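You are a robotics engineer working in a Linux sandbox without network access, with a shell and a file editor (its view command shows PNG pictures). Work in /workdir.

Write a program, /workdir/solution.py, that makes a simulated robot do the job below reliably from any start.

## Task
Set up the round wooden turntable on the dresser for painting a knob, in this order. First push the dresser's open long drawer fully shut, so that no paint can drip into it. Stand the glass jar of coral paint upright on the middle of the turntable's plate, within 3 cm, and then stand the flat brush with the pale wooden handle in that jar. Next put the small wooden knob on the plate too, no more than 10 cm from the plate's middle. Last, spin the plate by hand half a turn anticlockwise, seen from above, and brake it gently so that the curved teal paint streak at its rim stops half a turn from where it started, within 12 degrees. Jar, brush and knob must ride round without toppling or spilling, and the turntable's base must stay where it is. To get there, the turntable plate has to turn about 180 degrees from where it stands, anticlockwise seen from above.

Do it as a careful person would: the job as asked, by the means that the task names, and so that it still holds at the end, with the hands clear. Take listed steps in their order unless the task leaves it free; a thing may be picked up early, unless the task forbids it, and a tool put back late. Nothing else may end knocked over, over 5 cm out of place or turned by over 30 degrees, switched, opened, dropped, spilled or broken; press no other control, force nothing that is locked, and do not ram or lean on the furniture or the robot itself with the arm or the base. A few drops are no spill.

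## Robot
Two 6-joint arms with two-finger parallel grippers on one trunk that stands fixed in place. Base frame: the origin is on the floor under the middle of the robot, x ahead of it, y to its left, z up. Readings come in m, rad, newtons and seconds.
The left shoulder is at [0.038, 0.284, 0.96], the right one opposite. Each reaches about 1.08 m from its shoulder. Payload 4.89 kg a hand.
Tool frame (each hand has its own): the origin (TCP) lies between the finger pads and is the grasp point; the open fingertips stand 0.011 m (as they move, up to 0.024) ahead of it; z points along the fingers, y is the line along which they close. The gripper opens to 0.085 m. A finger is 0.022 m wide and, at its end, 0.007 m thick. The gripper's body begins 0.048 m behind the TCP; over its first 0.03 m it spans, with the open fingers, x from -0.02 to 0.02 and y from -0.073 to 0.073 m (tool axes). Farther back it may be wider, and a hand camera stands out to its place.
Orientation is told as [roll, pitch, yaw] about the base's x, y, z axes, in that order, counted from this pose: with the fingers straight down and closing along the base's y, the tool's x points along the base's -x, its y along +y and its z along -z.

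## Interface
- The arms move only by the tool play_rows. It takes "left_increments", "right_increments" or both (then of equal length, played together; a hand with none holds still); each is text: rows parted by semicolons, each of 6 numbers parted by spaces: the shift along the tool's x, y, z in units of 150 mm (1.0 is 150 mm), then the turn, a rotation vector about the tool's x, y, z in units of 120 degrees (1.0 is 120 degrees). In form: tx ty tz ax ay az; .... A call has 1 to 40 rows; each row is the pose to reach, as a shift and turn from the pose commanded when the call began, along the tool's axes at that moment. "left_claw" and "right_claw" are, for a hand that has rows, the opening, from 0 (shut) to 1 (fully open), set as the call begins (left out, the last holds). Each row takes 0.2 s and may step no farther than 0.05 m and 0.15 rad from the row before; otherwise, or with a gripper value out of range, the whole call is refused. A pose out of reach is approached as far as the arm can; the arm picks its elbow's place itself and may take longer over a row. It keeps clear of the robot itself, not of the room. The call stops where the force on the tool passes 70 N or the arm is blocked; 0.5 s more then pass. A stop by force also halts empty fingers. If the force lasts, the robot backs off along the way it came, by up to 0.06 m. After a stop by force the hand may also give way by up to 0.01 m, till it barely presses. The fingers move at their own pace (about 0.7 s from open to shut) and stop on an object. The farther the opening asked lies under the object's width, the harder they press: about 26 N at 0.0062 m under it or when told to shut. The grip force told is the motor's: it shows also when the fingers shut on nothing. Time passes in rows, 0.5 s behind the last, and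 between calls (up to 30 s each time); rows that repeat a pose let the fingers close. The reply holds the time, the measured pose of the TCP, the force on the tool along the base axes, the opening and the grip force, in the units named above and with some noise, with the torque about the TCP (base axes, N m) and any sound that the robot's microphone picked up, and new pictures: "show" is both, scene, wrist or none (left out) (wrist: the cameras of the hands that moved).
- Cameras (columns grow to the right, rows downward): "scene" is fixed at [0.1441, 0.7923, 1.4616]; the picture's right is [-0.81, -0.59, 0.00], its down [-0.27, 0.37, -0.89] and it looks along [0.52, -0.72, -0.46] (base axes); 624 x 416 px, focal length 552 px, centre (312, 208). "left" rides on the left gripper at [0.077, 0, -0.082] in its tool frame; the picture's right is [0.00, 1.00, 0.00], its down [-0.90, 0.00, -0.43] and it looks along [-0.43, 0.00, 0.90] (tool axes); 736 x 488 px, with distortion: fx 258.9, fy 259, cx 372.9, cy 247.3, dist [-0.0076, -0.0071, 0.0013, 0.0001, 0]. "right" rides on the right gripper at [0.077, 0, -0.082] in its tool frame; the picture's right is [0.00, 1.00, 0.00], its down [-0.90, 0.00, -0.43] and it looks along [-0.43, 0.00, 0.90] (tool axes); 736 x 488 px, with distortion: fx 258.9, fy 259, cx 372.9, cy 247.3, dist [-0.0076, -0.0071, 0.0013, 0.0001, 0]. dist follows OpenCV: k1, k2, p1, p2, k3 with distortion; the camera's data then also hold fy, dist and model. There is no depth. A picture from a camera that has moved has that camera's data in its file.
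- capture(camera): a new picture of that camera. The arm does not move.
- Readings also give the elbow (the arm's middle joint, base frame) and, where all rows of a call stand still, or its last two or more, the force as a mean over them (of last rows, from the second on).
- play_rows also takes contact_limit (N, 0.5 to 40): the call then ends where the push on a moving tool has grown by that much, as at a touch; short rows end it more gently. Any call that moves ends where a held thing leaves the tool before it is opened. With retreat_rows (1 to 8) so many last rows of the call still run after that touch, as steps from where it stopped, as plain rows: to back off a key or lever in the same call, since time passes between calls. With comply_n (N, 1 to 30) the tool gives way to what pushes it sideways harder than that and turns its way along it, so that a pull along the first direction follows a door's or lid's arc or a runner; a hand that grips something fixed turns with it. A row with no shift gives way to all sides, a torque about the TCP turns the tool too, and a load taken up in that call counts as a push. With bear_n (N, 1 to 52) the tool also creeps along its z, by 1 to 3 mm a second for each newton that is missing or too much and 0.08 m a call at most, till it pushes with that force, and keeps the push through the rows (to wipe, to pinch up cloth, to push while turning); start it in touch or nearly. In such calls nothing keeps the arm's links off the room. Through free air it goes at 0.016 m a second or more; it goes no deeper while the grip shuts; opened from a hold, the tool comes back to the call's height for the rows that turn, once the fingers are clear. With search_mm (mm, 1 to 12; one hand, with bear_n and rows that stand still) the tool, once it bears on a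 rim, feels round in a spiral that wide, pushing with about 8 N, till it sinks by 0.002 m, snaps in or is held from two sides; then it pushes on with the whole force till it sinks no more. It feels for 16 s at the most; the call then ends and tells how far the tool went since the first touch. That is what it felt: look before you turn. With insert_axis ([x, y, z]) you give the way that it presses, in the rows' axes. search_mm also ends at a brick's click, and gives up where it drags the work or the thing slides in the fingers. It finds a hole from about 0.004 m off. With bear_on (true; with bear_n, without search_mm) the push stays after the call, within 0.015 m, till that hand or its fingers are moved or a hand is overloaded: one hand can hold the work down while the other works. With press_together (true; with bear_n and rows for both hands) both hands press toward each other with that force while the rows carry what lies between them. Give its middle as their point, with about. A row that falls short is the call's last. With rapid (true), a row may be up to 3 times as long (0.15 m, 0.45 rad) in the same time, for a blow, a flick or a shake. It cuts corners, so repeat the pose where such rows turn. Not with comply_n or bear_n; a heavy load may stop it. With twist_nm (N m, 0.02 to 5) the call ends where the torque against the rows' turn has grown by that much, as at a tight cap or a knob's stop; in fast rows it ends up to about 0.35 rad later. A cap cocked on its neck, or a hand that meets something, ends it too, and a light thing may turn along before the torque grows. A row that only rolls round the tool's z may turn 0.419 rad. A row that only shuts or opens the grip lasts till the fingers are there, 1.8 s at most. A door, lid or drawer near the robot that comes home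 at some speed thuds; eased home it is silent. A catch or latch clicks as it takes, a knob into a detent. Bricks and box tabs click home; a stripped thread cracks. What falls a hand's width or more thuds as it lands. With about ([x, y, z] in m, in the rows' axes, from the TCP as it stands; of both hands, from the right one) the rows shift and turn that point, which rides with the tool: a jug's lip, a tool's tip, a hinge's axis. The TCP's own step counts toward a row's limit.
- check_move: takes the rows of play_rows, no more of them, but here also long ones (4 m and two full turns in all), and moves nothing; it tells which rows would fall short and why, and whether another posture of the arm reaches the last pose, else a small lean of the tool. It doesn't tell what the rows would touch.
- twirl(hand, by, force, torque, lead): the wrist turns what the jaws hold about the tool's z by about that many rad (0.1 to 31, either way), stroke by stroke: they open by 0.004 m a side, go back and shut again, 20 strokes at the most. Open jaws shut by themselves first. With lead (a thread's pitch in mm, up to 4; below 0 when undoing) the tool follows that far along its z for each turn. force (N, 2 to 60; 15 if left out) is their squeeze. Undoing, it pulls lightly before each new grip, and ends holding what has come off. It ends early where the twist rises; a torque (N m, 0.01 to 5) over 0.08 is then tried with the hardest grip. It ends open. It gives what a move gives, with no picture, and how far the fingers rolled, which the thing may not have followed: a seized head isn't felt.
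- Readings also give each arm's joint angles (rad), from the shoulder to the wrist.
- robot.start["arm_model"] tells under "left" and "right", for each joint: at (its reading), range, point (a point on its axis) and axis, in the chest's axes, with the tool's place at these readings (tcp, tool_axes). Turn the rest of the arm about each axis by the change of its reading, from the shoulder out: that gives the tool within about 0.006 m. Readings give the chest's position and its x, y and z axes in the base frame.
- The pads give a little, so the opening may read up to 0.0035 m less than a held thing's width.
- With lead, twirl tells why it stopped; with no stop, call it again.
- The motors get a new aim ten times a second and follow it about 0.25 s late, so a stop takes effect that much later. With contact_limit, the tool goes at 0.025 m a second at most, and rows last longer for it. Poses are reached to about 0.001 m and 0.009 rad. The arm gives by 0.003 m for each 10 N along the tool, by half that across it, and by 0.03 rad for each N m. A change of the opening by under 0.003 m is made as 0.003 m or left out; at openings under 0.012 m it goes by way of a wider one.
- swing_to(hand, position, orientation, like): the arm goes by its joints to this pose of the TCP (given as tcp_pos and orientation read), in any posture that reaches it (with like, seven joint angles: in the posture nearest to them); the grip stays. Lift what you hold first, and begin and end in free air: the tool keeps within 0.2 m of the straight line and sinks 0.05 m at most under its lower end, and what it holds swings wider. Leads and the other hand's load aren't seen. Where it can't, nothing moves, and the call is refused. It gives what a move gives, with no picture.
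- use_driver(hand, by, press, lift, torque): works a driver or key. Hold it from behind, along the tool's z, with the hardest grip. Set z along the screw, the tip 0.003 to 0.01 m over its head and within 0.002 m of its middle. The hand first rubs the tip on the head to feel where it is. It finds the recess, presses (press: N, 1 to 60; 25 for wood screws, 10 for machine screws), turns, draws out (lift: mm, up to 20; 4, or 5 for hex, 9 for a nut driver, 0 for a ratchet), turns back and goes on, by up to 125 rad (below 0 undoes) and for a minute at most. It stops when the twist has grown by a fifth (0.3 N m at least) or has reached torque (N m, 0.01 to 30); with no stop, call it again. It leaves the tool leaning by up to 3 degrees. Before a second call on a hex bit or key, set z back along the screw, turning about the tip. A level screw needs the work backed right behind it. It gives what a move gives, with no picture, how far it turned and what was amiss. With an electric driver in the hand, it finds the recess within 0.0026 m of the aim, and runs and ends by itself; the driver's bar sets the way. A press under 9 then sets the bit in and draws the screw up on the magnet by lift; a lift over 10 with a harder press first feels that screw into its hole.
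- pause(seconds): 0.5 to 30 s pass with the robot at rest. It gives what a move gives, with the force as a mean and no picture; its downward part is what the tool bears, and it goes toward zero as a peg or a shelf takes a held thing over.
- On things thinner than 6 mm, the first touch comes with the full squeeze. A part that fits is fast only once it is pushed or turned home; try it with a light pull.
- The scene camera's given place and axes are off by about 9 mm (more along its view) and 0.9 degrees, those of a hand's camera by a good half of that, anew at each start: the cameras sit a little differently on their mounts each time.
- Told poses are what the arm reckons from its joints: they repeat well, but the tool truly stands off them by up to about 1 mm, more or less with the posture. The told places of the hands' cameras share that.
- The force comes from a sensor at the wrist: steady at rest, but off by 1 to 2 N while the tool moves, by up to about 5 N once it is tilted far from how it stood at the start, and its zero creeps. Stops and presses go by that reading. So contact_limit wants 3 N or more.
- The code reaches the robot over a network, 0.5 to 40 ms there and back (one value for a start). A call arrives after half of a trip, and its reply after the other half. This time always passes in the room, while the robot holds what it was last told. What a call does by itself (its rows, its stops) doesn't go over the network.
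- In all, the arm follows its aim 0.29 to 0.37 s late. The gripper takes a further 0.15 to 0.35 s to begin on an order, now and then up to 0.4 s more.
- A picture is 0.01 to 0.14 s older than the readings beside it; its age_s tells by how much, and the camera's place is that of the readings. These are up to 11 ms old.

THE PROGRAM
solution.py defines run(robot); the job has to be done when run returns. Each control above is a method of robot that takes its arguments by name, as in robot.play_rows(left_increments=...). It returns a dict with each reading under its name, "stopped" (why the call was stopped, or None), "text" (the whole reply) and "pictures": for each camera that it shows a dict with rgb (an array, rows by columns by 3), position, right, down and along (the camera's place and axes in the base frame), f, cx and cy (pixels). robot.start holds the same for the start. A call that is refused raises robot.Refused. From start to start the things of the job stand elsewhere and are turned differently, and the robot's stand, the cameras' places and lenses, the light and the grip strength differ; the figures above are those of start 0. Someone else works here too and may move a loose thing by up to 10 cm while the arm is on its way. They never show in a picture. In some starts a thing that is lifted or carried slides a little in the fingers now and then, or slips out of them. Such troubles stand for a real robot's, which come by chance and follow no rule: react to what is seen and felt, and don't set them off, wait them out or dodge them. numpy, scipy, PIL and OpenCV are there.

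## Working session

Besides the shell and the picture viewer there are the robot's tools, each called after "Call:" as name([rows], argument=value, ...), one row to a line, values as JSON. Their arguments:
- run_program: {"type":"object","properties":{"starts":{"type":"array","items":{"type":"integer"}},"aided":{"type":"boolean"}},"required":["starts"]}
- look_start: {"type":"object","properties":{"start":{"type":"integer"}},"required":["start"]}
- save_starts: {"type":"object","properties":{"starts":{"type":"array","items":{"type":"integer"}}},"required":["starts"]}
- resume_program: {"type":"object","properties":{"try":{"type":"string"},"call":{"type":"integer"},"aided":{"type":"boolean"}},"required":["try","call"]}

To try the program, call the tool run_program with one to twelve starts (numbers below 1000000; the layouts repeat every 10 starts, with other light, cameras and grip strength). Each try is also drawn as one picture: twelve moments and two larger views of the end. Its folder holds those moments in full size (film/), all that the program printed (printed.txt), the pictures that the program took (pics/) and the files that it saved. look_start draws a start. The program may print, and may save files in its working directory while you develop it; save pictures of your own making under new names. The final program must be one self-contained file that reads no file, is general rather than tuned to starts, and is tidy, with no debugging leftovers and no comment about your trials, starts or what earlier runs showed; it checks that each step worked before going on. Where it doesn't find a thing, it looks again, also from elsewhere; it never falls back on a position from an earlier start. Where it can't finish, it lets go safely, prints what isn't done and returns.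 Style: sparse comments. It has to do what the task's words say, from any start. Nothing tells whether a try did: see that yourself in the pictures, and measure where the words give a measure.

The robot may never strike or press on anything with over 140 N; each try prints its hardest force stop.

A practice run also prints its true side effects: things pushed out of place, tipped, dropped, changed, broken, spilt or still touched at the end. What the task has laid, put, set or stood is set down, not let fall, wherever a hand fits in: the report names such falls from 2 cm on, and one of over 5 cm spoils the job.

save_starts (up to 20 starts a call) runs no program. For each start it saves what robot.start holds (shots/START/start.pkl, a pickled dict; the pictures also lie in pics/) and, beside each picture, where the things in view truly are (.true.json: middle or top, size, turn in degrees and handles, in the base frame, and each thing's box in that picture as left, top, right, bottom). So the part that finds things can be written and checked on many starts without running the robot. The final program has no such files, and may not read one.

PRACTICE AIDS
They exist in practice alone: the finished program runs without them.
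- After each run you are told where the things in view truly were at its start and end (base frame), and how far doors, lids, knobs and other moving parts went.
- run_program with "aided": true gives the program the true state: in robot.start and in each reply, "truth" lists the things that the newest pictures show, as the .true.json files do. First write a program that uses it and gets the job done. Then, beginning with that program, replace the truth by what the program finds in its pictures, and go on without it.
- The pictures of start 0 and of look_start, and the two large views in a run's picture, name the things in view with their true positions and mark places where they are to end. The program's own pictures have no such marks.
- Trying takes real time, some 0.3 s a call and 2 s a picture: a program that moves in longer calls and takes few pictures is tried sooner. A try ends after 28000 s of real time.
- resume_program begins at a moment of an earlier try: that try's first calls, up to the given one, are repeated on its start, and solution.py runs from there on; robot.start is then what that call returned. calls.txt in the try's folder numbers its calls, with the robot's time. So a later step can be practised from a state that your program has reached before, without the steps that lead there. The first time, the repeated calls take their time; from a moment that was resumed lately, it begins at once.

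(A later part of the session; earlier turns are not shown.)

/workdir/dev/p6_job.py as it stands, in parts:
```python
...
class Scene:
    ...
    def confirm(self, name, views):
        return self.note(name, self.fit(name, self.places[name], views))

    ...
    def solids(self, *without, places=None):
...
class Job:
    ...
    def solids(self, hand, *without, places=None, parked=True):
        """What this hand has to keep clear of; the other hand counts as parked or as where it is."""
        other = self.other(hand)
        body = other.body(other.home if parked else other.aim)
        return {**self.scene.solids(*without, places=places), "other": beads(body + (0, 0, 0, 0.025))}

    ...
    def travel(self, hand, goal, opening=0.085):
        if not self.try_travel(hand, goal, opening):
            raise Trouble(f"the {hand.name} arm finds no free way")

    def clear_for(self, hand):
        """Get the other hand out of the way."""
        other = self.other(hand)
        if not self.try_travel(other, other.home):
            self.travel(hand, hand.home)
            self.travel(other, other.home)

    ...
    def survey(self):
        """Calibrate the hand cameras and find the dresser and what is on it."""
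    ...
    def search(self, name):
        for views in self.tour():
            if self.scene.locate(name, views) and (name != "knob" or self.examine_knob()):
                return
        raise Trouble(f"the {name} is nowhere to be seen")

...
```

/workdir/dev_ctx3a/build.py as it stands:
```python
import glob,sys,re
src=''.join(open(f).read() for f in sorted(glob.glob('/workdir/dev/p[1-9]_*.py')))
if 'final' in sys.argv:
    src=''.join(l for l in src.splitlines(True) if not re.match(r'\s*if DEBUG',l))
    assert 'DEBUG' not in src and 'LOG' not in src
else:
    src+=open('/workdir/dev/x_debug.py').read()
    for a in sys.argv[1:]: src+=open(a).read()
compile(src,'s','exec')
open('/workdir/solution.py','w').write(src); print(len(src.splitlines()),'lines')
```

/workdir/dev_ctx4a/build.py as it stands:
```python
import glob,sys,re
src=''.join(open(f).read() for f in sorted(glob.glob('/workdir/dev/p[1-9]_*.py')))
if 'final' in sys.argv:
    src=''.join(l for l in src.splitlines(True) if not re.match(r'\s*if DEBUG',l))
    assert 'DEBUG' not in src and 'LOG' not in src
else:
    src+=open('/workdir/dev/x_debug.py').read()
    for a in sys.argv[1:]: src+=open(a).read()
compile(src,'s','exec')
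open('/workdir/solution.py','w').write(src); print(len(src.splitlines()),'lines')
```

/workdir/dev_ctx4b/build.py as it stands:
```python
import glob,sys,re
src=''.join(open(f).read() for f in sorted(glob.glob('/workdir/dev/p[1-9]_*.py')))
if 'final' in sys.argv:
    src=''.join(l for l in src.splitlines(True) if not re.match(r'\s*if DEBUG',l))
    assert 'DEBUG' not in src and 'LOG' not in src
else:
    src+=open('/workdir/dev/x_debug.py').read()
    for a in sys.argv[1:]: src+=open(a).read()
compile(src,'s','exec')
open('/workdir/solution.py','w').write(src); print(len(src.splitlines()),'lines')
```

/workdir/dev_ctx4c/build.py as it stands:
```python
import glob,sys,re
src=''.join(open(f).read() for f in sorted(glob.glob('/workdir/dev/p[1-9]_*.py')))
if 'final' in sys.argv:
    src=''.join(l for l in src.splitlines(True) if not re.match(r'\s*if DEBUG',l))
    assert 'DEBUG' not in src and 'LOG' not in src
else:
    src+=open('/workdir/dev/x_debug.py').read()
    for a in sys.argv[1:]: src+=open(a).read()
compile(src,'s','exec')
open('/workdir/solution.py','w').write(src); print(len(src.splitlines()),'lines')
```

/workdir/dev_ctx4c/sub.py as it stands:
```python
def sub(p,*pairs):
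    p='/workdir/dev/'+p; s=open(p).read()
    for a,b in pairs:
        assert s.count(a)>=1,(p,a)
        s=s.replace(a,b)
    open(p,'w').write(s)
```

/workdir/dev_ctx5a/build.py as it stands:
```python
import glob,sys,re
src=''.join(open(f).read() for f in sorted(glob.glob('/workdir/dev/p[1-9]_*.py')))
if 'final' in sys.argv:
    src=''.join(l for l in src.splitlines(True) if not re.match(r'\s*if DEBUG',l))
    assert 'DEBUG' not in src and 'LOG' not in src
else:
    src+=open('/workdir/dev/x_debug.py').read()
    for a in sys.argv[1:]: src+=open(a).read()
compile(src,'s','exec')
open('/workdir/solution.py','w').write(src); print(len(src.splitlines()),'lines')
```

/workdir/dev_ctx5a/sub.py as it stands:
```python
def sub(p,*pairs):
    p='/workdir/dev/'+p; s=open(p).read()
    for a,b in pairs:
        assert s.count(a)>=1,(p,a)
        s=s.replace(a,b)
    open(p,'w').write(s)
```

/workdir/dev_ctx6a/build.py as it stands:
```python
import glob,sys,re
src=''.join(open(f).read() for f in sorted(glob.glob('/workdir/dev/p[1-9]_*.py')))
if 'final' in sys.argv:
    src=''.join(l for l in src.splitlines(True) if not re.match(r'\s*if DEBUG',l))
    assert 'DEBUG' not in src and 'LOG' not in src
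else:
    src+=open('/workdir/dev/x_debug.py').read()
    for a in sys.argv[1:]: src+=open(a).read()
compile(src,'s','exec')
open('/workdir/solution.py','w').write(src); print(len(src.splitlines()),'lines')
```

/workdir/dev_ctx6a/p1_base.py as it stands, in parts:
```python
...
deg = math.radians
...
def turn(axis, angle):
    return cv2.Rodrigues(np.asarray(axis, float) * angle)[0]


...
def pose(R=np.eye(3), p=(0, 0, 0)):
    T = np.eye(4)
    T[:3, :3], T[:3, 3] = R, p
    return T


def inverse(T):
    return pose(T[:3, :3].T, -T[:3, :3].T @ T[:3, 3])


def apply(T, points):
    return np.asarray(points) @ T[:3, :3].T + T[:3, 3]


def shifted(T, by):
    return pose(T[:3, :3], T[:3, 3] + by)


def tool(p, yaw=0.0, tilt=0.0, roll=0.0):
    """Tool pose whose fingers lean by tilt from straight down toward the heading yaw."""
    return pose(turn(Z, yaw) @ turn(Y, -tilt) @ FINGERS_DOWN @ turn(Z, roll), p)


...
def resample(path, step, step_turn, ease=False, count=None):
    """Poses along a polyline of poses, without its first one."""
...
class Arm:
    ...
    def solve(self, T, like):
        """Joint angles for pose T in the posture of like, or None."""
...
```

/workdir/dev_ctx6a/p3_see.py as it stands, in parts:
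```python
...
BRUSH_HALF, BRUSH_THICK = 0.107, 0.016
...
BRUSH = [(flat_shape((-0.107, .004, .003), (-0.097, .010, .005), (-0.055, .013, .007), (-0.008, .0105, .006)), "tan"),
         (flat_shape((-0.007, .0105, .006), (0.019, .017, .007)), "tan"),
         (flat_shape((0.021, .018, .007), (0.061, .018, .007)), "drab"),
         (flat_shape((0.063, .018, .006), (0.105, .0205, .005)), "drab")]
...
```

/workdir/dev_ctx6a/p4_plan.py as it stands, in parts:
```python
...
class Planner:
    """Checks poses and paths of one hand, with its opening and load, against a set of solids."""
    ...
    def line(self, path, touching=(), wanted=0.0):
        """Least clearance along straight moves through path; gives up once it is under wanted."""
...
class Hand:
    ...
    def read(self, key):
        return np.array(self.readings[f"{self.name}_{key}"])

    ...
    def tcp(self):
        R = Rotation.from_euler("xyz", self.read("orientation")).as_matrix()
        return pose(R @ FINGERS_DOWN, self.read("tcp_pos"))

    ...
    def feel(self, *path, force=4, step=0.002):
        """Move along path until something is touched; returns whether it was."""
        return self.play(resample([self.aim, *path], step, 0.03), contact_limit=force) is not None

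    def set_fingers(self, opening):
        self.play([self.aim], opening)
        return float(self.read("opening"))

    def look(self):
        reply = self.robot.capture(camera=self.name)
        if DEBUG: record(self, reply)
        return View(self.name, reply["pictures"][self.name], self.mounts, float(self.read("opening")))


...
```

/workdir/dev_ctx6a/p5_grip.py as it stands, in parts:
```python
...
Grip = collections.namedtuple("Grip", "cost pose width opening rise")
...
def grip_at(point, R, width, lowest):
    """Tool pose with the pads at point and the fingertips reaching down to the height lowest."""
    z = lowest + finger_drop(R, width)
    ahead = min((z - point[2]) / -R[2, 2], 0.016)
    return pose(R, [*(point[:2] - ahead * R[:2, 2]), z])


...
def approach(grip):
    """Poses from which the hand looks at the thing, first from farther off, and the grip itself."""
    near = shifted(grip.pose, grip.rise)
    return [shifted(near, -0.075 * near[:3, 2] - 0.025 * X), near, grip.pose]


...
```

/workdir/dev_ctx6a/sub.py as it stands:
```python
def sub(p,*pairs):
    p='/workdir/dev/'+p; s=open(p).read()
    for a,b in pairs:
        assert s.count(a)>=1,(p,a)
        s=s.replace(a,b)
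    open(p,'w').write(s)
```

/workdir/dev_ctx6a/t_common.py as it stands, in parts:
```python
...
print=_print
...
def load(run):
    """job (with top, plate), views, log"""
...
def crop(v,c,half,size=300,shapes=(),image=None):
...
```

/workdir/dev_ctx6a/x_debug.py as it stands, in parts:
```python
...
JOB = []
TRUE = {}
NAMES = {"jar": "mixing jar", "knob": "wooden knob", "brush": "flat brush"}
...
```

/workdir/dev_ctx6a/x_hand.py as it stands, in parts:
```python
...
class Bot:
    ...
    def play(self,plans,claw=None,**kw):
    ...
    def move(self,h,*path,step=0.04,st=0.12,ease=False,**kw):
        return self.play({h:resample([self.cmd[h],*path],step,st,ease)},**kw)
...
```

```bash
cd /workdir/dev && cat > t19.py <<'E'
from t_common import *
ims=[]
for run in ['019_start205','019_start5765','019_start215']:
    j,V,L=load(run)
    idx=[i for i,l in enumerate(L) if 'recheck' in l['caller'] and l['hand']=='right']
    for i in idx[2:4] if run!='019_start5765' else idx[4:6]:
        T=L[i]['places']['brush']; print(run,i,T[:3,3],'tool y',L[i]['tcp'][:3,1].round(4),'z',L[i]['tcp'][:3,2].round(3),'top',j.scene.top.z, 'q',j.hands[1].arm.solve(L[i]['tcp'],j.hands[1].arm.rest).round(2))
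        ims.append(crop(V[i],T[:3,3],0.16,480,[(T,BRUSH,(0,255,0))]))
cv2.imwrite('/tmp/v.png',np.vstack([np.hstack(ims[0::2]),np.hstack(ims[1::2])])[...,::-1])
E
export OMP_NUM_THREADS=1; python3 t19.py; cat x_debug.py | tail -5; grep -n "if DEBUG" p4_plan.py | cut -c1-250
```

```text
019_start205 18 [ 0.9386 -0.2224  0.9128] tool y [-0.342  -0.9397  0.002 ] z [ 0.196 -0.073 -0.978] top 0.9047824863659845 q [ 0.1   0.89  0.6   1.68  1.66 -2.7 ]
019_start205 19 [ 0.9387 -0.2216  0.9128] tool y [-0.3509 -0.9364 -0.0049] z [ 0.195 -0.068 -0.978] top 0.9047824863659845 q [ 0.09  1.04  0.5   1.73  1.66 -2.7 ]
019_start5765 22 [ 0.9098 -0.2241  0.9134] tool y [-0.3457 -0.9383  0.002 ] z [ 0.198 -0.075 -0.977] top 0.9053614710585066 q [ 0.09  0.85  0.67  1.71  1.66 -2.71]
019_start5765 23 [ 0.9116 -0.2252  0.9134] tool y [-0.3543 -0.9351  0.0029] z [ 0.194 -0.077 -0.978] top 0.9053614710585066 q [ 0.08  1.01  0.56  1.76  1.66 -2.71]
019_start215 18 [ 0.9123 -0.223   0.9128] tool y [-0.3384 -0.941  -0.002 ] z [ 0.193 -0.067 -0.979] top 0.9047808690092402 q [ 0.09  0.86  0.65  1.7   1.66 -2.71]
019_start215 19 [ 0.9138 -0.2227  0.9128] tool y [-0.3142 -0.9494  0.    ] z [ 0.192 -0.064 -0.979] top 0.9047808690092402 q [ 0.08  1.02  0.54  1.75  1.65 -2.75]
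        j = JOB[0]
        s = j.scene
        if s.top:
            pickle.dump(dict(mounts=j.mounts, top=(s.top.frame, s.top.depth, s.top.width), plate=s.plate, clutter=s.clutter, marks=s.marks), open("cal.pkl", "wb"))
        print("  cpu", time.process_time() - t)
207:            if DEBUG: print("     .", self.name[0], reply["time"], self.tcp[:3, 3], self.read("contact_force"), self.read("opening"), (reply["stopped"] or "")[:75], reply.get("sound") or "")
236:        if DEBUG: record(self, reply)
```

View /tmp/v.png

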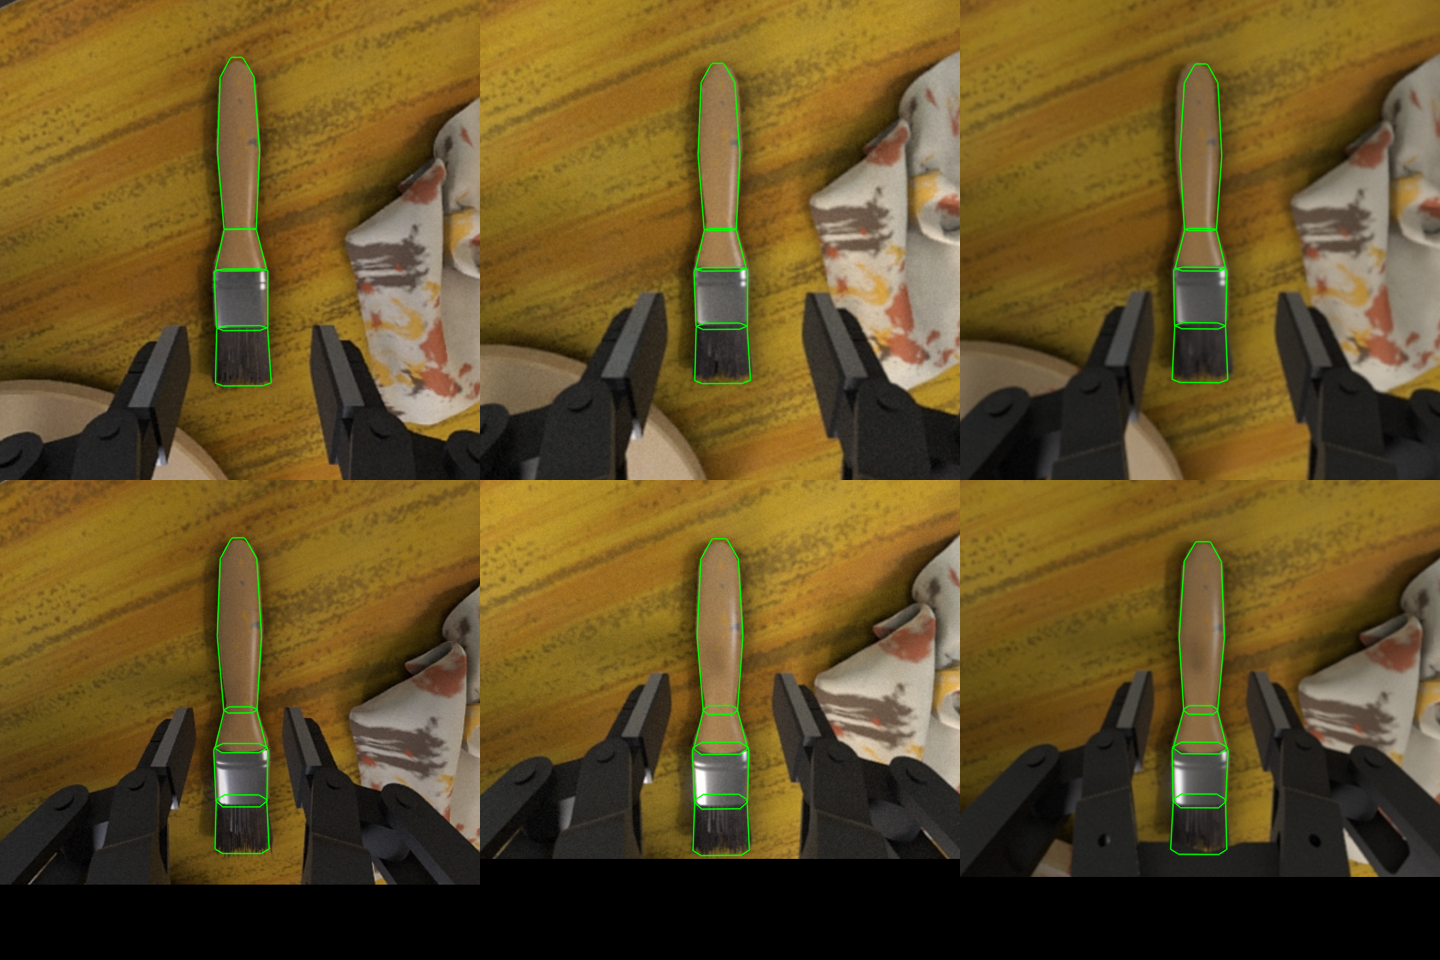

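```bash
cd /workdir/dev && cat > x_grip.py <<'E'


def run(robot):
    job = Job(robot); JOB[:] = [job]
    job.survey(); S = job.scene
    hand = job.hands[1]; other = job.hands[0]
    home = S.places["brush"].copy()
    tests = [(x, tilt, depth) for depth in (0.002, 0.0003) for x, tilt in
             ((-0.045, 12), (-0.045, 0), (-0.045, -12), (-0.055, -12), (-0.065, -12), (-0.045, -23), (-0.062, -23), (-0.045, -33), (-0.062, -33),
              (-0.02, 12), (-0.02, -12), (-0.02, -33), (-0.02, 33), (-0.045, 33), (0.035, -12), (0.035, 23))]
    for x, tilt, depth in tests:
        try:
            if "brush" not in S.places:
                job.search("brush")
            width = 0.036 if x > 0 else 0.025 if x < -0.03 else 0.023
            def make(roll):
                place = S.places["brush"]
                R, point = place[:3, :3] @ tool((0, 0, 0), 0, deg(tilt), roll)[:3, :3], apply(place, x * X)
                return Grip(0, grip_at(point, R, width, point[2] - BRUSH_THICK / 2 + depth), width, width + 0.022, 0.035 * R[:, 2] / R[2, 2])
            P = Planner(hand, job.solids(hand, "brush"), width + 0.022)
            roll = next((r for r in (0, math.pi) if P.line(approach(make(r)), ("top",), 0.003) >= 0.003), None)
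            if roll is None:
                print("x", x, "tilt", tilt, "no room"); continue
            job.clear_for(hand)
            g = make(roll)
            job.travel(hand, approach(g)[0], g.opening)
            if not S.confirm("brush", [hand.look()]):
                print("x", x, "tilt", tilt, "lost"); continue
            g = make(roll)
            hand.move(approach(g)[1], step=0.025)
            touched = hand.feel(g.pose, force=5, step=0.004)
            z0, f0 = hand.tcp[2, 3], hand.read("contact_force")[2]
            w = hand.set_fingers(0)
            z1, f1 = hand.tcp[2, 3], hand.read("contact_force")[2]
            st = hand.play(resample([hand.aim, shifted(g.pose, Z * 0.03), shifted(g.pose, Z * 0.012), shifted(g.pose, Z * 0.03)], 0.018, 0.1))
            hand.look(); t = TRUE[NAMES["brush"]]
            print("x %.3f tilt %3d depth %.4f roll %d touched %d: w %.4f -> %.4f rise %.1f mm df %.1f true tilt %s z %.3f %s" % (
                x, tilt, depth, roll, touched, w, hand.read("opening"), (z1 - z0) * 1000, f1 - f0, t["tilt"], t["centre"][2], (st or "")[:50]))
            hand.feel(shifted(g.pose, Z * 0.001), step=0.005)
            hand.set_fingers(g.opening)
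            hand.move(*approach(g)[1::-1], step=0.025)
        except Trouble as e:
            print("x", x, "tilt", tilt, e)
E
python3 build.py x_grip.py
```

```text
1959 lines
```

Call:
run_program(starts=[7,8], aided=true)

```text
start 7: the program ran to its end; ended at 2136 s after 944 calls; force stops 0; side effects: none; picture: runs/020_start7/film.png
truly, at the start (base frame, m): middle dresser drawer middle [0.638, 0.0, 0.544], slid to 0.1 (shut 0.0, open 0.3); mixing jar middle [0.973, 0.345, 0.948], turned 10.0 degrees; turntable top [0.66, 0.0, 0.941], turned -90.0 degrees; flat brush middle [0.825, -0.138, 0.913], turned 94.0 degrees; wooden knob middle [0.895, 0.436, 0.92], turned -37.0 degrees; turntable plate middle [0.66, 0.0, 0.933], turned to -0.0 degrees (shut 0.0, open 360.0)
truly, at the end (base frame, m): middle dresser drawer middle [0.638, 0.0, 0.544], slid to 0.1 (shut 0.0, open 0.3); mixing jar middle [0.973, 0.345, 0.948], turned 10.0 degrees; turntable top [0.66, 0.0, 0.941], turned -90.0 degrees; flat brush middle [0.823, -0.139, 0.924], turned 94.0 degrees; wooden knob middle [0.895, 0.436, 0.92], turned -37.0 degrees; turntable plate middle [0.66, 0.0, 0.933], turned to -0.4 degrees (shut 0.0, open 360.0); left top drawer pull middle [0.553, 0.22, 0.759], turned to 0.0 degrees (shut 0.0, open 100.0); right top drawer pull middle [0.553, -0.22, 0.759], turned to 0.0 degrees (shut 0.0, open 100.0)
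truly, parts that move: middle dresser drawer slides from 0 (shut) to 300 (open) mm: 100 at the start, 100 to 100 on the way, 100 at the end; turntable plate turns from 0 (shut) to 360 (open) degrees: -0 at the start, -0.4 to -0 on the way, -0.4 at the end; right top drawer pull turns from 0 (shut) to 100 (open) degrees: 0 at the start, 0 to 0 on the way, 0 at the end; left top drawer pull turns from 0 (shut) to 100 (open) degrees: 0 at the start, 0 to 0 on the way, 0 at the end; right top dresser drawer slides from 0 (shut) to 300 (open) mm: 0 at the start, 0 to 0 on the way, 0 at the end; left top dresser drawer slides from 0 (shut) to 300 (open) mm: 0 at the start, 0 to 0 on the way, 0 at the end
x -0.045 tilt  12 depth 0.0020 roll 0 touched 0: w 0.0264 -> 0.0264 rise -0.3 mm df 1.8 true tilt 8 z 0.935 
x -0.045 tilt   0 depth 0.0020 roll 0 touched 0: w 0.0264 -> 0.0264 rise 0.4 mm df 0.3 true tilt 8 z 0.936 
x -0.045 tilt -12 depth 0.0020 roll 0 touched 0: w 0.0200 -> 0.0136 rise 0.2 mm df 0.2 true tilt 88 z 0.942 
x -0.055 tilt -12 lost
x -0.065 tilt -12 the brush is nowhere to be seen
x -0.045 tilt -23 the brush is nowhere to be seen
x -0.062 tilt -23 the brush is nowhere to be seen
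x -0.045 tilt -33 the brush is nowhere to be seen
x -0.062 tilt -33 the brush is nowhere to be seen
x -0.02 tilt 12 the brush is nowhere to be seen
x -0.02 tilt -12 the brush is nowhere to be seen
x -0.02 tilt -33 the brush is nowhere to be seen
x -0.02 tilt 33 the brush is nowhere to be seen
x -0.045 tilt 33 the brush is nowhere to be seen
x 0.035 tilt -12 the brush is nowhere to be seen
x 0.035 tilt 23 the brush is nowhere to be seen
x -0.045 tilt 12 the brush is nowhere to be seen
x -0.045 tilt 0 the brush is nowhere to be seen
x -0.045 tilt -12 the brush is nowhere to be seen
x -0.055 tilt -12 the brush is nowhere to be seen
x -0.065 tilt -12 the brush is nowhere to be seen
x -0.045 tilt -23 the brush is nowhere to be seen
x -0.062 tilt -23 the brush is nowhere to be seen
x -0.045 tilt -33 the brush is nowhere to be seen
x -0.062 tilt -33 the brush is nowhere to be seen
x -0.02 tilt 12 the brush is nowhere to be seen
x -0.02 tilt -12 the brush is nowhere to be seen
x -0.02 tilt -33 the brush is nowhere to be seen
x -0.02 tilt 33 the brush is nowhere to be seen
x -0.045 tilt 33 the brush is nowhere to be seen
x 0.035 tilt -12 the brush is nowhere to be seen
x 0.035 tilt 23 the brush is nowhere to be seen

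start 8: the program ran to its end; ended at 351 s after 256 calls; force stops 0; side effects: none; picture: runs/020_start8/film.png
truly, at the start (base frame, m): middle dresser drawer middle [0.638, 0.0, 0.544], slid to 0.1 (shut 0.0, open 0.3); mixing jar middle [0.705, 0.398, 0.948], turned 122.0 degrees; turntable top [0.66, 0.0, 0.941], turned -90.0 degrees; flat brush middle [0.721, -0.185, 0.913], turned 174.0 degrees; wooden knob middle [0.61, 0.43, 0.92], turned 19.0 degrees; turntable plate middle [0.66, 0.0, 0.933], turned to -0.0 degrees (shut 0.0, open 360.0)
truly, at the end (base frame, m): middle dresser drawer middle [0.638, 0.0, 0.544], slid to 0.1 (shut 0.0, open 0.3); mixing jar middle [0.705, 0.398, 0.948], turned 122.0 degrees; turntable top [0.66, 0.0, 0.941], turned -90.0 degrees; flat brush middle [0.718, -0.193, 0.913], turned 163.0 degrees; wooden knob middle [0.61, 0.43, 0.92], turned 19.0 degrees; turntable plate middle [0.66, 0.0, 0.933], turned to -0.2 degrees (shut 0.0, open 360.0); cotton rag middle [0.766, -0.361, 0.916], its own corners [[0.784, -0.351, 0.907], [0.872, -0.413, 0.906], [0.732, -0.476, 0.933], [0.66, -0.272, 0.908]], 52% lying open; right top drawer pull middle [0.553, -0.22, 0.759], turned to 0.0 degrees (shut 0.0, open 100.0); right top dresser drawer middle [0.748, -0.22, 0.755], slid to 0.0 (shut 0.0, open 0.3)
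truly, parts that move: middle dresser drawer slides from 0 (shut) to 300 (open) mm: 100 at the start, 100 to 100 on the way, 100 at the end; turntable plate turns from 0 (shut) to 360 (open) degrees: -0 at the start, -0.2 to -0 on the way, -0.2 at the end; left top drawer pull turns from 0 (shut) to 100 (open) degrees: 0 at the start, 0 to 0 on the way, 0 at the end; right top drawer pull turns from 0 (shut) to 100 (open) degrees: 0 at the start, 0 to 0 on the way, 0 at the end; left top dresser drawer slides from 0 (shut) to 300 (open) mm: 0 at the start, 0 to 0 on the way, 0 at the end; right top dresser drawer slides from 0 (shut) to 300 (open) mm: 0 at the start, 0 to 0 on the way, 0 at the end
0.1 mm df -0.1 true tilt 0 z 0.943 
x -0.055 tilt -12 depth 0.0020 roll 0 touched 0: w 0.0268 -> 0.0268 rise 0.1 mm df 0.0 true tilt 0 z 0.942 
x -0.065 tilt -12 depth 0.0020 roll 0 touched 0: w 0.0264 -> 0.0264 rise 0.2 mm df 0.6 true tilt 0 z 0.943 
x -0.045 tilt -23 depth 0.0020 roll 0 touched 0: w 0.0260 -> 0.0260 rise 0.6 mm df 0.3 true tilt 0 z 0.942 
x -0.062 tilt -23 depth 0.0020 roll 0 touched 0: w 0.0260 -> 0.0260 rise 0.3 mm df 0.6 true tilt 0 z 0.942 
x -0.045 tilt -33 depth 0.0020 roll 0 touched 0: w 0.0260 -> 0.0260 rise 0.4 mm df 1.6 true tilt 0 z 0.942 
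x -0.062 tilt -33 depth 0.0020 roll 0 touched 0: w 0.0260 -> 0.0260 rise 0.1 mm df 0.1 true tilt 0 z 0.943 
x -0.020 tilt  12 depth 0.0020 roll 0 touched 0: w 0.0232 -> 0.0232 rise 0.4 mm df 1.4 true tilt 0 z 0.942 
x -0.020 tilt -12 depth 0.0020 roll 0 touched 0: w 0.0236 -> 0.0236 rise 1.0 mm df 1.6 true tilt 0 z 0.942 
x -0.020 tilt -33 depth 0.0020 roll 0 touched 0: w 0.0224 -> 0.0224 rise 0.5 mm df 1.8 true tilt 0 z 0.942 
x -0.02 tilt 33 no room
x -0.045 tilt 33 no room
x 0.035 tilt -12 no room
x 0.035 tilt 23 no room
x -0.045 tilt  12 depth 0.0003 roll 0 touched 0: w 0.0264 -> 0.0264 rise 2.3 mm df 4.2 true tilt 0 z 0.941 
x -0.045 tilt   0 depth 0.0003 roll 0 touched 0: w 0.0264 -> 0.0264 rise 1.5 mm df 3.2 true tilt 0 z 0.941 
x -0.045 tilt -12 depth 0.0003 roll 0 touched 0: w 0.0268 -> 0.0268 rise 1.3 mm df 3.8 true tilt 1 z 0.941 
x -0.055 tilt -12 depth 0.0003 roll 0 touched 0: w 0.0264 -> 0.0264 rise 1.4 mm df 2.8 true tilt 3 z 0.938 
x -0.065 tilt -12 depth 0.0003 roll 0 touched 0: w 0.0264 -> 0.0264 rise 1.2 mm df 4.3 true tilt 4 z 0.938 
x -0.045 tilt -23 depth 0.0003 roll 0 touched 0: w 0.0260 -> 0.0260 rise 1.7 mm df 2.3 true tilt 1 z 0.940 
x -0.062 tilt -23 depth 0.0003 roll 0 touched 0: w 0.0260 -> 0.0260 rise 1.4 mm df 3.4 true tilt 2 z 0.940 
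x -0.045 tilt -33 depth 0.0003 roll 0 touched 0: w 0.0260 -> 0.0260 rise 1.5 mm df 1.8 true tilt 0 z 0.942 
x -0.062 tilt -33 depth 0.0003 roll 0 touched 0: w 0.0260 -> 0.0260 rise 1.4 mm df 3.6 true tilt 0 z 0.942 
x -0.020 tilt  12 depth 0.0003 roll 0 touched 0: w 0.0232 -> 0.0232 rise 1.6 mm df 4.9 true tilt 8 z 0.937 
x -0.020 tilt -12 depth 0.0003 roll 0 touched 0: w 0.0232 -> 0.0232 rise 1.6 mm df 4.5 true tilt 8 z 0.937 
x -0.020 tilt -33 depth 0.0003 roll 0 touched 0: w 0.0224 -> 0.0220 rise 0.9 mm df 2.7 true tilt 8 z 0.938 
x -0.02 tilt 33 no room
x -0.045 tilt 33 no room
x 0.035 tilt -12 no room
x 0.035 tilt 23 no room
```

```bash
cd /workdir/dev && python3 - <<'E'
from sub import sub
sub('x_grip.py',("""    tests = [(x, tilt, depth) for depth in (0.002, 0.0003) for x, tilt in
             ((-0.045, 12), (-0.045, 0), (-0.045, -12), (-0.055, -12), (-0.065, -12), (-0.045, -23), (-0.062, -23), (-0.045, -33), (-0.062, -33),
              (-0.02, 12), (-0.02, -12), (-0.02, -33), (-0.02, 33), (-0.045, 33), (0.035, -12), (0.035, 23))]
""","""    tests = [(x, tilt, depth) for depth in (0.0005, 0.002, 0.0035) for x, tilt in
             ((-0.045, 12), (-0.045, 0), (-0.045, 23), (-0.045, 42), (-0.065, -12), (-0.055, -12), (-0.045, -12), (-0.06, -23), (-0.045, -23), (-0.06, -42), (-0.045, -42),
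              (-0.02, 12), (-0.02, -12), (-0.02, -33), (-0.02, 33), (0.035, -12), (0.035, 23))]
"""),
("""            if "brush" not in S.places:
                job.search("brush")
""",""),
("""            if not S.confirm("brush", [hand.look()]):
                print("x", x, "tilt", tilt, "lost"); continue
""","""            hand.look(); t = TRUE[NAMES["brush"]]
            if 20 < t["tilt"] < 160:
                print("on edge"); return
            S.places["brush"] = pose(turn(Z, deg(t["yaw"])), (*t["centre"][:2], home[2, 3]))
"""),
("""            hand.feel(shifted(g.pose, Z * 0.001), step=0.005)
""","""            if 20 < t["tilt"] < 160:
                c = S.places["brush"]
                hand.move(shifted(c @ pose(turn(X, deg(28))) @ inverse(c) @ g.pose, Z * 0.022), step=0.02)
                hand.set_fingers(g.opening)
                hand.move(*approach(g)[1::-1], step=0.025)
                continue
            hand.feel(shifted(g.pose, Z * 0.001), step=0.005)
"""),
("""print("x %.3f""","""print("  G x %.3f"""),("""print("x", x, "tilt", tilt, "no room"); continue""","continue"))
E
python3 build.py x_grip.py; grep -n "^x -0.045" ../runs/020_start8/trace.txt | head -3; grep -h "top\b" ../runs/020_start[78]/trace.txt | head
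```

```text
1965 lines
32:x -0.045 tilt  12 depth 0.0020 roll 0 touched 0: w 0.0264 -> 0.0264 rise 0.1 mm df 0.2 true tilt 0 z 0.943 
45:x -0.045 tilt   0 depth 0.0020 roll 0 touched 0: w 0.0264 -> 0.0264 rise 0.3 mm df 0.2 true tilt 0 z 0.943 
58:x -0.045 tilt -12 depth 0.0020 roll 0 touched 0: w 0.0268 -> 0.0268 rise -0.1 mm df -0.1 true tilt 0 z 0.943 
```

Call:
run_program(starts=[7,0,19], aided=true)

```text
start 7: the program ran to its end; ended at 295 s after 205 calls; force stops 0; side effects: flat brush is still touched; picture: runs/021_start7/film.png
truly, at the start (base frame, m): middle dresser drawer middle [0.638, 0.0, 0.544], slid to 0.1 (shut 0.0, open 0.3); mixing jar middle [0.973, 0.345, 0.948], turned 10.0 degrees; turntable top [0.66, 0.0, 0.941], turned -90.0 degrees; flat brush middle [0.825, -0.138, 0.913], turned 94.0 degrees; wooden knob middle [0.895, 0.436, 0.92], turned -37.0 degrees; turntable plate middle [0.66, 0.0, 0.933], turned to -0.0 degrees (shut 0.0, open 360.0)
truly, at the end (base frame, m): middle dresser drawer middle [0.638, 0.0, 0.544], slid to 0.1 (shut 0.0, open 0.3); mixing jar middle [0.973, 0.345, 0.948], turned 10.0 degrees; turntable top [0.66, 0.0, 0.941], turned -91.0 degrees; flat brush middle [0.802, -0.144, 0.938], turned 80.0 degrees; wooden knob middle [0.895, 0.436, 0.92], turned -37.0 degrees; turntable plate middle [0.66, 0.0, 0.933], turned to -1.1 degrees (shut 0.0, open 360.0); cotton rag middle [0.766, -0.361, 0.916], its own corners [[0.784, -0.351, 0.907], [0.872, -0.413, 0.906], [0.732, -0.476, 0.933], [0.66, -0.272, 0.908]], 52% lying open; right top dresser drawer middle [0.748, -0.22, 0.755], slid to 0.0 (shut 0.0, open 0.3); right top drawer pull middle [0.553, -0.22, 0.759], turned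 to 0.0 degrees (shut 0.0, open 100.0)
truly, parts that move: middle dresser drawer slides from 0 (shut) to 300 (open) mm: 100 at the start, 100 to 100 on the way, 100 at the end; turntable plate turns from 0 (shut) to 360 (open) degrees: -0 at the start, -1.1 to 0.1 on the way, -1.1 at the end; right top drawer pull turns from 0 (shut) to 100 (open) degrees: 0 at the start, 0 to 0 on the way, 0 at the end; left top drawer pull turns from 0 (shut) to 100 (open) degrees: 0 at the start, 0 to 0 on the way, 0 at the end; right top dresser drawer slides from 0 (shut) to 300 (open) mm: 0 at the start, 0 to 0 on the way, 0 at the end; left top dresser drawer slides from 0 (shut) to 300 (open) mm: 0 at the start, 0 to 0 on the way, 0 at the end
x -0.045 tilt -12 the right arm didn't get to its place (out of reach)
x -0.06 tilt -23 the right arm finds no free way
x -0.045 tilt -23 the right arm finds no free way
x -0.02 tilt 12 the right arm finds no free way
x -0.02 tilt -12 the right arm finds no free way
x -0.02 tilt 33 the right arm finds no free way
x -0.045 tilt 12 the right arm finds no free way
x -0.045 tilt 0 the right arm finds no free way
x -0.045 tilt 23 the right arm finds no free way
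x -0.045 tilt 42 the right arm finds no free way
x -0.065 tilt -12 the right arm finds no free way
x -0.055 tilt -12 the right arm finds no free way
x -0.045 tilt -12 the right arm finds no free way
x -0.06 tilt -23 the right arm finds no free way
x -0.045 tilt -23 the right arm finds no free way
x -0.02 tilt 12 the right arm finds no free way
x -0.02 tilt -12 the right arm finds no free way
x -0.02 tilt 33 the right arm finds no free way

start 0: the program ran to its end; ended at 168 s after 106 calls; force stops 0; side effects: none; picture: runs/021_start0/film.png
truly, at the start (base frame, m): middle dresser drawer middle [0.688, 0.0, 0.544], slid to 0.1 (shut 0.0, open 0.3); mixing jar middle [1.026, 0.295, 0.948], turned 147.0 degrees; turntable top [0.71, 0.0, 0.941], turned -90.0 degrees; flat brush middle [0.97, -0.151, 0.913], turned -37.0 degrees; wooden knob middle [0.769, 0.457, 0.92], turned -159.0 degrees; turntable plate middle [0.71, 0.0, 0.933], turned to -0.0 degrees (shut 0.0, open 360.0)
truly, at the end (base frame, m): middle dresser drawer middle [0.688, 0.0, 0.544], slid to 0.1 (shut 0.0, open 0.3); mixing jar middle [1.026, 0.295, 0.948], turned 147.0 degrees; turntable top [0.71, 0.0, 0.941], turned -90.0 degrees; flat brush middle [0.971, -0.152, 0.913], turned -37.0 degrees; wooden knob middle [0.769, 0.457, 0.92], turned -159.0 degrees; turntable plate middle [0.71, 0.0, 0.933], turned to -0.0 degrees (shut 0.0, open 360.0); cotton rag middle [0.816, -0.361, 0.916], its own corners [[0.834, -0.351, 0.907], [0.922, -0.413, 0.906], [0.782, -0.476, 0.933], [0.71, -0.272, 0.908]], 52% lying open; right top dresser drawer middle [0.798, -0.22, 0.755], slid to 0.0 (shut 0.0, open 0.3); right top drawer pull middle [0.603, -0.22, 0.759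], turned to 0.0 degrees (shut 0.0, open 100.0); left top dresser drawer middle [0.798, 0.22, 0.755], slid to 0.0 (shut 0.0, open 0.3)
truly, parts that move: middle dresser drawer slides from 0 (shut) to 300 (open) mm: 100 at the start, 100 to 100 on the way, 100 at the end; turntable plate turns from 0 (shut) to 360 (open) degrees: -0 at the start, -0 to -0 on the way, -0 at the end; left top drawer pull turns from 0 (shut) to 100 (open) degrees: 0 at the start, 0 to 0 on the way, 0 at the end; right top drawer pull turns from 0 (shut) to 100 (open) degrees: 0 at the start, 0 to 0 on the way, 0 at the end; right top dresser drawer slides from 0 (shut) to 300 (open) mm: 0 at the start, 0 to 0 on the way, 0 at the end; left top dresser drawer slides from 0 (shut) to 300 (open) mm: 0 at the start, 0 to 0 on the way, 0 at the end

start 19: the program ran to its end; ended at 566 s after 416 calls; force stops 0; side effects: none; picture: runs/021_start19/film.png
truly, at the start (base frame, m): middle dresser drawer middle [0.688, 0.0, 0.544], slid to 0.1 (shut 0.0, open 0.3); mixing jar middle [0.805, 0.236, 0.948], turned -132.0 degrees; turntable top [0.71, 0.0, 0.941], turned -90.0 degrees; flat brush middle [0.768, -0.227, 0.913], turned -9.0 degrees; wooden knob middle [0.643, 0.463, 0.92], turned 59.0 degrees; turntable plate middle [0.71, 0.0, 0.933], turned to -0.0 degrees (shut 0.0, open 360.0)
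truly, at the end (base frame, m): middle dresser drawer middle [0.688, 0.0, 0.544], slid to 0.1 (shut 0.0, open 0.3); mixing jar middle [0.805, 0.236, 0.948], turned -132.0 degrees; turntable top [0.71, 0.0, 0.941], turned -90.0 degrees; flat brush middle [0.756, -0.244, 0.913], turned -10.0 degrees; wooden knob middle [0.643, 0.463, 0.92], turned 59.0 degrees; turntable plate middle [0.71, 0.0, 0.933], turned to -0.0 degrees (shut 0.0, open 360.0); cotton rag middle [0.816, -0.36, 0.916], its own corners [[0.834, -0.351, 0.907], [0.922, -0.413, 0.906], [0.782, -0.476, 0.933], [0.71, -0.272, 0.908]], 52% lying open; right top drawer pull middle [0.603, -0.22, 0.759], turned to 0.0 degrees (shut 0.0, open 100.0); right top dresser drawer middle [0.798, -0.22, 0.755], slid to 0.0 (shut 0.0, open 0.3)
truly, parts that move: middle dresser drawer slides from 0 (shut) to 300 (open) mm: 100 at the start, 100 to 100 on the way, 100 at the end; turntable plate turns from 0 (shut) to 360 (open) degrees: -0 at the start, -0 to -0 on the way, -0 at the end; left top drawer pull turns from 0 (shut) to 100 (open) degrees: 0 at the start, 0 to 0 on the way, 0 at the end; right top drawer pull turns from 0 (shut) to 100 (open) degrees: 0 at the start, 0 to 0 on the way, 0 at the end; right top dresser drawer slides from 0 (shut) to 300 (open) mm: 0 at the start, 0 to 0 on the way, 0 at the end; left top dresser drawer slides from 0 (shut) to 300 (open) mm: 0 at the start, 0 to 0 on the way, 0 at the end; right middle drawer pull turns from 0 (shut) to 100 (open) degrees: 0 at the start, 0 to 0 on the way, 0 at the end
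```

```bash
cd /workdir && for s in 7 0 19; do echo == $s; grep "  G x\|on edge" runs/021_start$s/trace.txt | sed 's/roll . touched//' | cut -c5-130; done; grep -B12 -m1 "didn't get" runs/021_start7/trace.txt | cut -c1-170
```

```text
== 7
x -0.045 tilt  12 depth 0.0005  0: w 0.0264 -> 0.0264 rise 0.5 mm df 2.9 true tilt 8 z 0.934 
x -0.045 tilt   0 depth 0.0005  0: w 0.0264 -> 0.0264 rise 1.2 mm df 2.5 true tilt 8 z 0.934 
x -0.045 tilt  23 depth 0.0005  0: w 0.0264 -> 0.0264 rise 1.2 mm df 3.3 true tilt 8 z 0.934 
x -0.045 tilt  42 depth 0.0005  0: w 0.0264 -> 0.0264 rise 1.3 mm df 3.2 true tilt 8 z 0.935 
x -0.065 tilt -12 depth 0.0005  0: w 0.0260 -> 0.0264 rise 1.3 mm df 2.6 true tilt 7 z 0.934 
x -0.055 tilt -12 depth 0.0005  0: w 0.0268 -> 0.0268 rise 0.8 mm df 1.5 true tilt 7 z 0.934 
x -0.045 tilt -12 depth 0.0005  0: w 0.0264 -> 0.0264 rise 1.9 mm df 2.7 true tilt 7 z 0.935 
x -0.060 tilt -23 depth 0.0005  0: w 0.0268 -> 0.0268 rise 1.8 mm df 2.9 true tilt 7 z 0.934 
x -0.045 tilt -23 depth 0.0005  0: w 0.0260 -> 0.0260 rise 0.5 mm df 3.0 true tilt 8 z 0.934 
x -0.020 tilt  12 depth 0.0005  0: w 0.0228 -> 0.0228 rise 0.3 mm df 0.5 true tilt 180 z 0.943 
x -0.020 tilt -12 depth 0.0005  0: w 0.0232 -> 0.0232 rise 0.4 mm df 0.9 true tilt 180 z 0.942 
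x -0.020 tilt  33 depth 0.0005  0: w 0.0228 -> 0.0228 rise 0.0 mm df 0.0 true tilt 180 z 0.943 
x -0.045 tilt  12 depth 0.0020  0: w 0.0264 -> 0.0264 rise 0.1 mm df -0.1 true tilt 180 z 0.943 
x -0.045 tilt   0 depth 0.0020  0: w 0.0264 -> 0.0264 rise -0.3 mm df -0.1 true tilt 180 z 0.942 
x -0.045 tilt  23 depth 0.0020  0: w 0.0264 -> 0.0264 rise 0.1 mm df 0.6 true tilt 180 z 0.942 
x -0.045 tilt  42 depth 0.0020  0: w 0.0260 -> 0.0260 rise 0.0 mm df -0.1 true tilt 180 z 0.942 
x -0.065 tilt -12 depth 0.0020  0: w 0.0264 -> 0.0264 rise -1.0 mm df 0.0 true tilt 177 z 0.940 
x -0.055 tilt -12 depth 0.0020  0: w 0.0264 -> 0.0268 rise 0.4 mm df 0.6 true tilt 173 z 0.936 
x -0.045 tilt -12 depth 0.0020  0: w 0.0204 -> 0.0204 rise 0.4 mm df 1.5 true tilt 139 z 0.947 
== 0
x -0.045 tilt  23 depth 0.0005  0: w 0.0264 -> 0.0264 rise 0.0 mm df -0.2 true tilt 0 z 0.943 
x -0.045 tilt  42 depth 0.0005  0: w 0.0261 -> 0.0261 rise 0.1 mm df 0.2 true tilt 0 z 0.943 
x -0.020 tilt  33 depth 0.0005  0: w 0.0228 -> 0.0228 rise 0.2 mm df 0.1 true tilt 0 z 0.942 
x -0.045 tilt  23 depth 0.0020  0: w 0.0261 -> 0.0261 rise -0.1 mm df -0.4 true tilt 0 z 0.942 
x -0.045 tilt  42 depth 0.0020  0: w 0.0261 -> 0.0261 rise 0.0 mm df -0.5 true tilt 0 z 0.944 
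x -0.020 tilt  33 depth 0.0020  0: w 0.0224 -> 0.0224 rise -0.1 mm df -0.2 true tilt 0 z 0.942 
x -0.045 tilt  23 depth 0.0035  0: w 0.0264 -> 0.0264 rise 0.0 mm df -0.2 true tilt 0 z 0.943 
x -0.045 tilt  42 depth 0.0035  0: w 0.0261 -> 0.0261 rise 0.0 mm df 0.0 true tilt 0 z 0.942 
x -0.020 tilt  33 depth 0.0035  0: w 0.0224 -> 0.0224 rise 0.2 mm df -0.3 true tilt 0 z 0.943 
== 19
x -0.045 tilt  12 depth 0.0005  0: w 0.0265 -> 0.0265 rise 0.0 mm df 0.2 true tilt 0 z 0.943 
x -0.045 tilt   0 depth 0.0005  0: w 0.0265 -> 0.0265 rise 0.3 mm df 0.4 true tilt 0 z 0.943 
x -0.045 tilt  23 depth 0.0005  0: w 0.0265 -> 0.0265 rise -0.2 mm df 0.0 true tilt 0 z 0.943 
x -0.045 tilt  42 depth 0.0005  0: w 0.0265 -> 0.0265 rise 0.3 mm df 1.1 true tilt 0 z 0.943 
x -0.065 tilt -12 depth 0.0005  0: w 0.0259 -> 0.0259 rise 0.1 mm df 0.5 true tilt 0 z 0.942 
x -0.055 tilt -12 depth 0.0005  0: w 0.0267 -> 0.0265 rise 0.7 mm df 0.9 true tilt 0 z 0.942 
x -0.045 tilt -12 depth 0.0005  0: w 0.0265 -> 0.0265 rise 0.4 mm df 0.6 true tilt 0 z 0.942 
x -0.060 tilt -23 depth 0.0005  0: w 0.0267 -> 0.0267 rise 0.2 mm df 0.3 true tilt 0 z 0.943 
x -0.045 tilt -23 depth 0.0005  0: w 0.0259 -> 0.0259 rise 0.1 mm df 0.2 true tilt 0 z 0.942 
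x -0.020 tilt  12 depth 0.0005  0: w 0.0227 -> 0.0227 rise 0.1 mm df 0.3 true tilt 0 z 0.942 
x -0.020 tilt -12 depth 0.0005  0: w 0.0232 -> 0.0232 rise 0.4 mm df 1.2 true tilt 0 z 0.942 
x -0.020 tilt  33 depth 0.0005  0: w 0.0227 -> 0.0227 rise 1.0 mm df 3.2 true tilt 0 z 0.942 
x 0.035 tilt -12 depth 0.0005  0: w 0.0389 -> 0.0389 rise 0.1 mm df -0.5 true tilt 0 z 0.943 
x 0.035 tilt  23 depth 0.0005  0: w 0.0389 -> 0.0389 rise 0.1 mm df 0.1 true tilt 0 z 0.942 
x -0.045 tilt  12 depth 0.0020  0: w 0.0265 -> 0.0265 rise 0.1 mm df 0.0 true tilt 2 z 0.941 
x -0.045 tilt   0 depth 0.0020  0: w 0.0265 -> 0.0265 rise -0.2 mm df 0.0 true tilt 0 z 0.943 
x -0.045 tilt  23 depth 0.0020  0: w 0.0259 -> 0.0259 rise 0.1 mm df 0.0 true tilt 0 z 0.943 
x -0.045 tilt  42 depth 0.0020  0: w 0.0259 -> 0.0259 rise 0.0 mm df 0.2 true tilt 0 z 0.943 
x -0.065 tilt -12 depth 0.0020  0: w 0.0259 -> 0.0259 rise 0.0 mm df 0.1 true tilt 0 z 0.943 
x -0.055 tilt -12 depth 0.0020  0: w 0.0259 -> 0.0265 rise 0.1 mm df 0.5 true tilt 3 z 0.941 
x -0.045 tilt -12 depth 0.0020  0: w 0.0000 -> 0.0000 rise 11.5 mm df 22.0 true tilt 0 z 0.913 stopped in row 4 (right hand): 
x -0.060 tilt -23 depth 0.0020  0: w 0.0267 -> 0.0267 rise 0.2 mm df 0.2 true tilt 0 z 0.943 
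x -0.045 tilt -23 depth 0.0020  0: w 0.0257 -> 0.0257 rise -0.2 mm df 0.1 true tilt 0 z 0.943 
x -0.020 tilt  12 depth 0.0020  0: w 0.0227 -> 0.0227 rise 0.0 mm df 0.4 true tilt 0 z 0.942 
x -0.020 tilt -12 depth 0.0020  0: w 0.0200 -> 0.0200 rise 3.3 mm df 5.6 true tilt 2 z 0.939 
x -0.020 tilt  33 depth 0.0020  0: w 0.0227 -> 0.0227 rise -0.1 mm df 0.0 true tilt 0 z 0.943 
x 0.035 tilt -12 depth 0.0020  0: w 0.0389 -> 0.0389 rise 0.2 mm df 0.2 true tilt 0 z 0.943 
x 0.035 tilt  23 depth 0.0020  0: w 0.0389 -> 0.0389 rise 0.1 mm df 0.1 true tilt 0 z 0.943 
x -0.045 tilt  12 depth 0.0035  0: w 0.0265 -> 0.0265 rise 0.7 mm df 0.1 true tilt 0 z 0.943 
x -0.045 tilt   0 depth 0.0035  0: w 0.0265 -> 0.0265 rise 0.1 mm df 0.3 true tilt 0 z 0.942 
x -0.045 tilt  23 depth 0.0035  0: w 0.0259 -> 0.0259 rise 0.0 mm df 0.1 true tilt 0 z 0.943 
x -0.045 tilt  42 depth 0.0035  0: w 0.0259 -> 0.0259 rise 0.0 mm df 0.2 true tilt 0 z 0.943 
x -0.065 tilt -12 depth 0.0035  0: w 0.0265 -> 0.0265 rise 0.3 mm df 0.5 true tilt 3 z 0.940 
x -0.055 tilt -12 depth 0.0035  0: w 0.0208 -> 0.0208 rise 0.4 mm df 1.2 true tilt 40 z 0.947 
x -0.045 tilt -12 depth 0.0035  0: w 0.0216 -> 0.0000 rise 3.4 mm df 7.5 true tilt 0 z 0.913 stopped in row 4 (right hand): th
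x -0.060 tilt -23 depth 0.0035  0: w 0.0267 -> 0.0267 rise 0.0 mm df 0.0 true tilt 0 z 0.943 
x -0.045 tilt -23 depth 0.0035  0: w 0.0251 -> 0.0251 rise 0.0 mm df 0.2 true tilt 0 z 0.943 
x -0.020 tilt  12 depth 0.0035  0: w 0.0227 -> 0.0227 rise 0.0 mm df 0.1 true tilt 0 z 0.943 
x -0.020 tilt -12 depth 0.0035  0: w 0.0200 -> 0.0200 rise 1.8 mm df 3.5 true tilt 1 z 0.941 
x -0.020 tilt  33 depth 0.0035  0: w 0.0224 -> 0.0224 rise 0.2 mm df -0.1 true tilt 0 z 0.943 
     . r 282.3 [ 0.7941 -0.1937  0.9318] [-0.2  1.1  0. ] 0.0468  
     . r 283.9 [ 0.7735 -0.1714  1.0396] [ 0.1  1.  -0.3] 0.0468  
     . r 284.7 [ 0.775  -0.1615  1.0393] [0.4 0.9 0.7] 0.0468  
    pic 46 right ['_run_code', '<module>', 'run']
     . r 286.2 [ 0.7977 -0.176   0.9658] [-0.6  1.3  0.8] 0.0468  
     . r 288.6 [ 0.7962 -0.1839  0.9306] [-0.1  1.  -0.1] 0.0468  
     . r 290.8 [ 0.7961 -0.1839  0.931 ] [-0.3  1.2  1.4] 0.0204  
     . r 292.2 [ 0.7956 -0.1841  0.9604] [ 0.   2.3 -1. ] 0.0204  
    pic 47 right ['_run_code', '<module>', 'run']
  G x -0.045 tilt -12 depth 0.0020 roll 0 touched 0: w 0.0204 -> 0.0204 rise 0.4 mm df 1.5 true tilt 139 z 0.947 
     . r 294.2 [ 0.8015 -0.1854  0.9522] [-0.5  2.   0.5] 0.0136  
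     . r 295.1 [ 0.7976 -0.1855  0.9533] [0.2 0.9 0.4] 0.0136  
x -0.045 tilt -12 the right arm didn't get to its place (out of reach)
```

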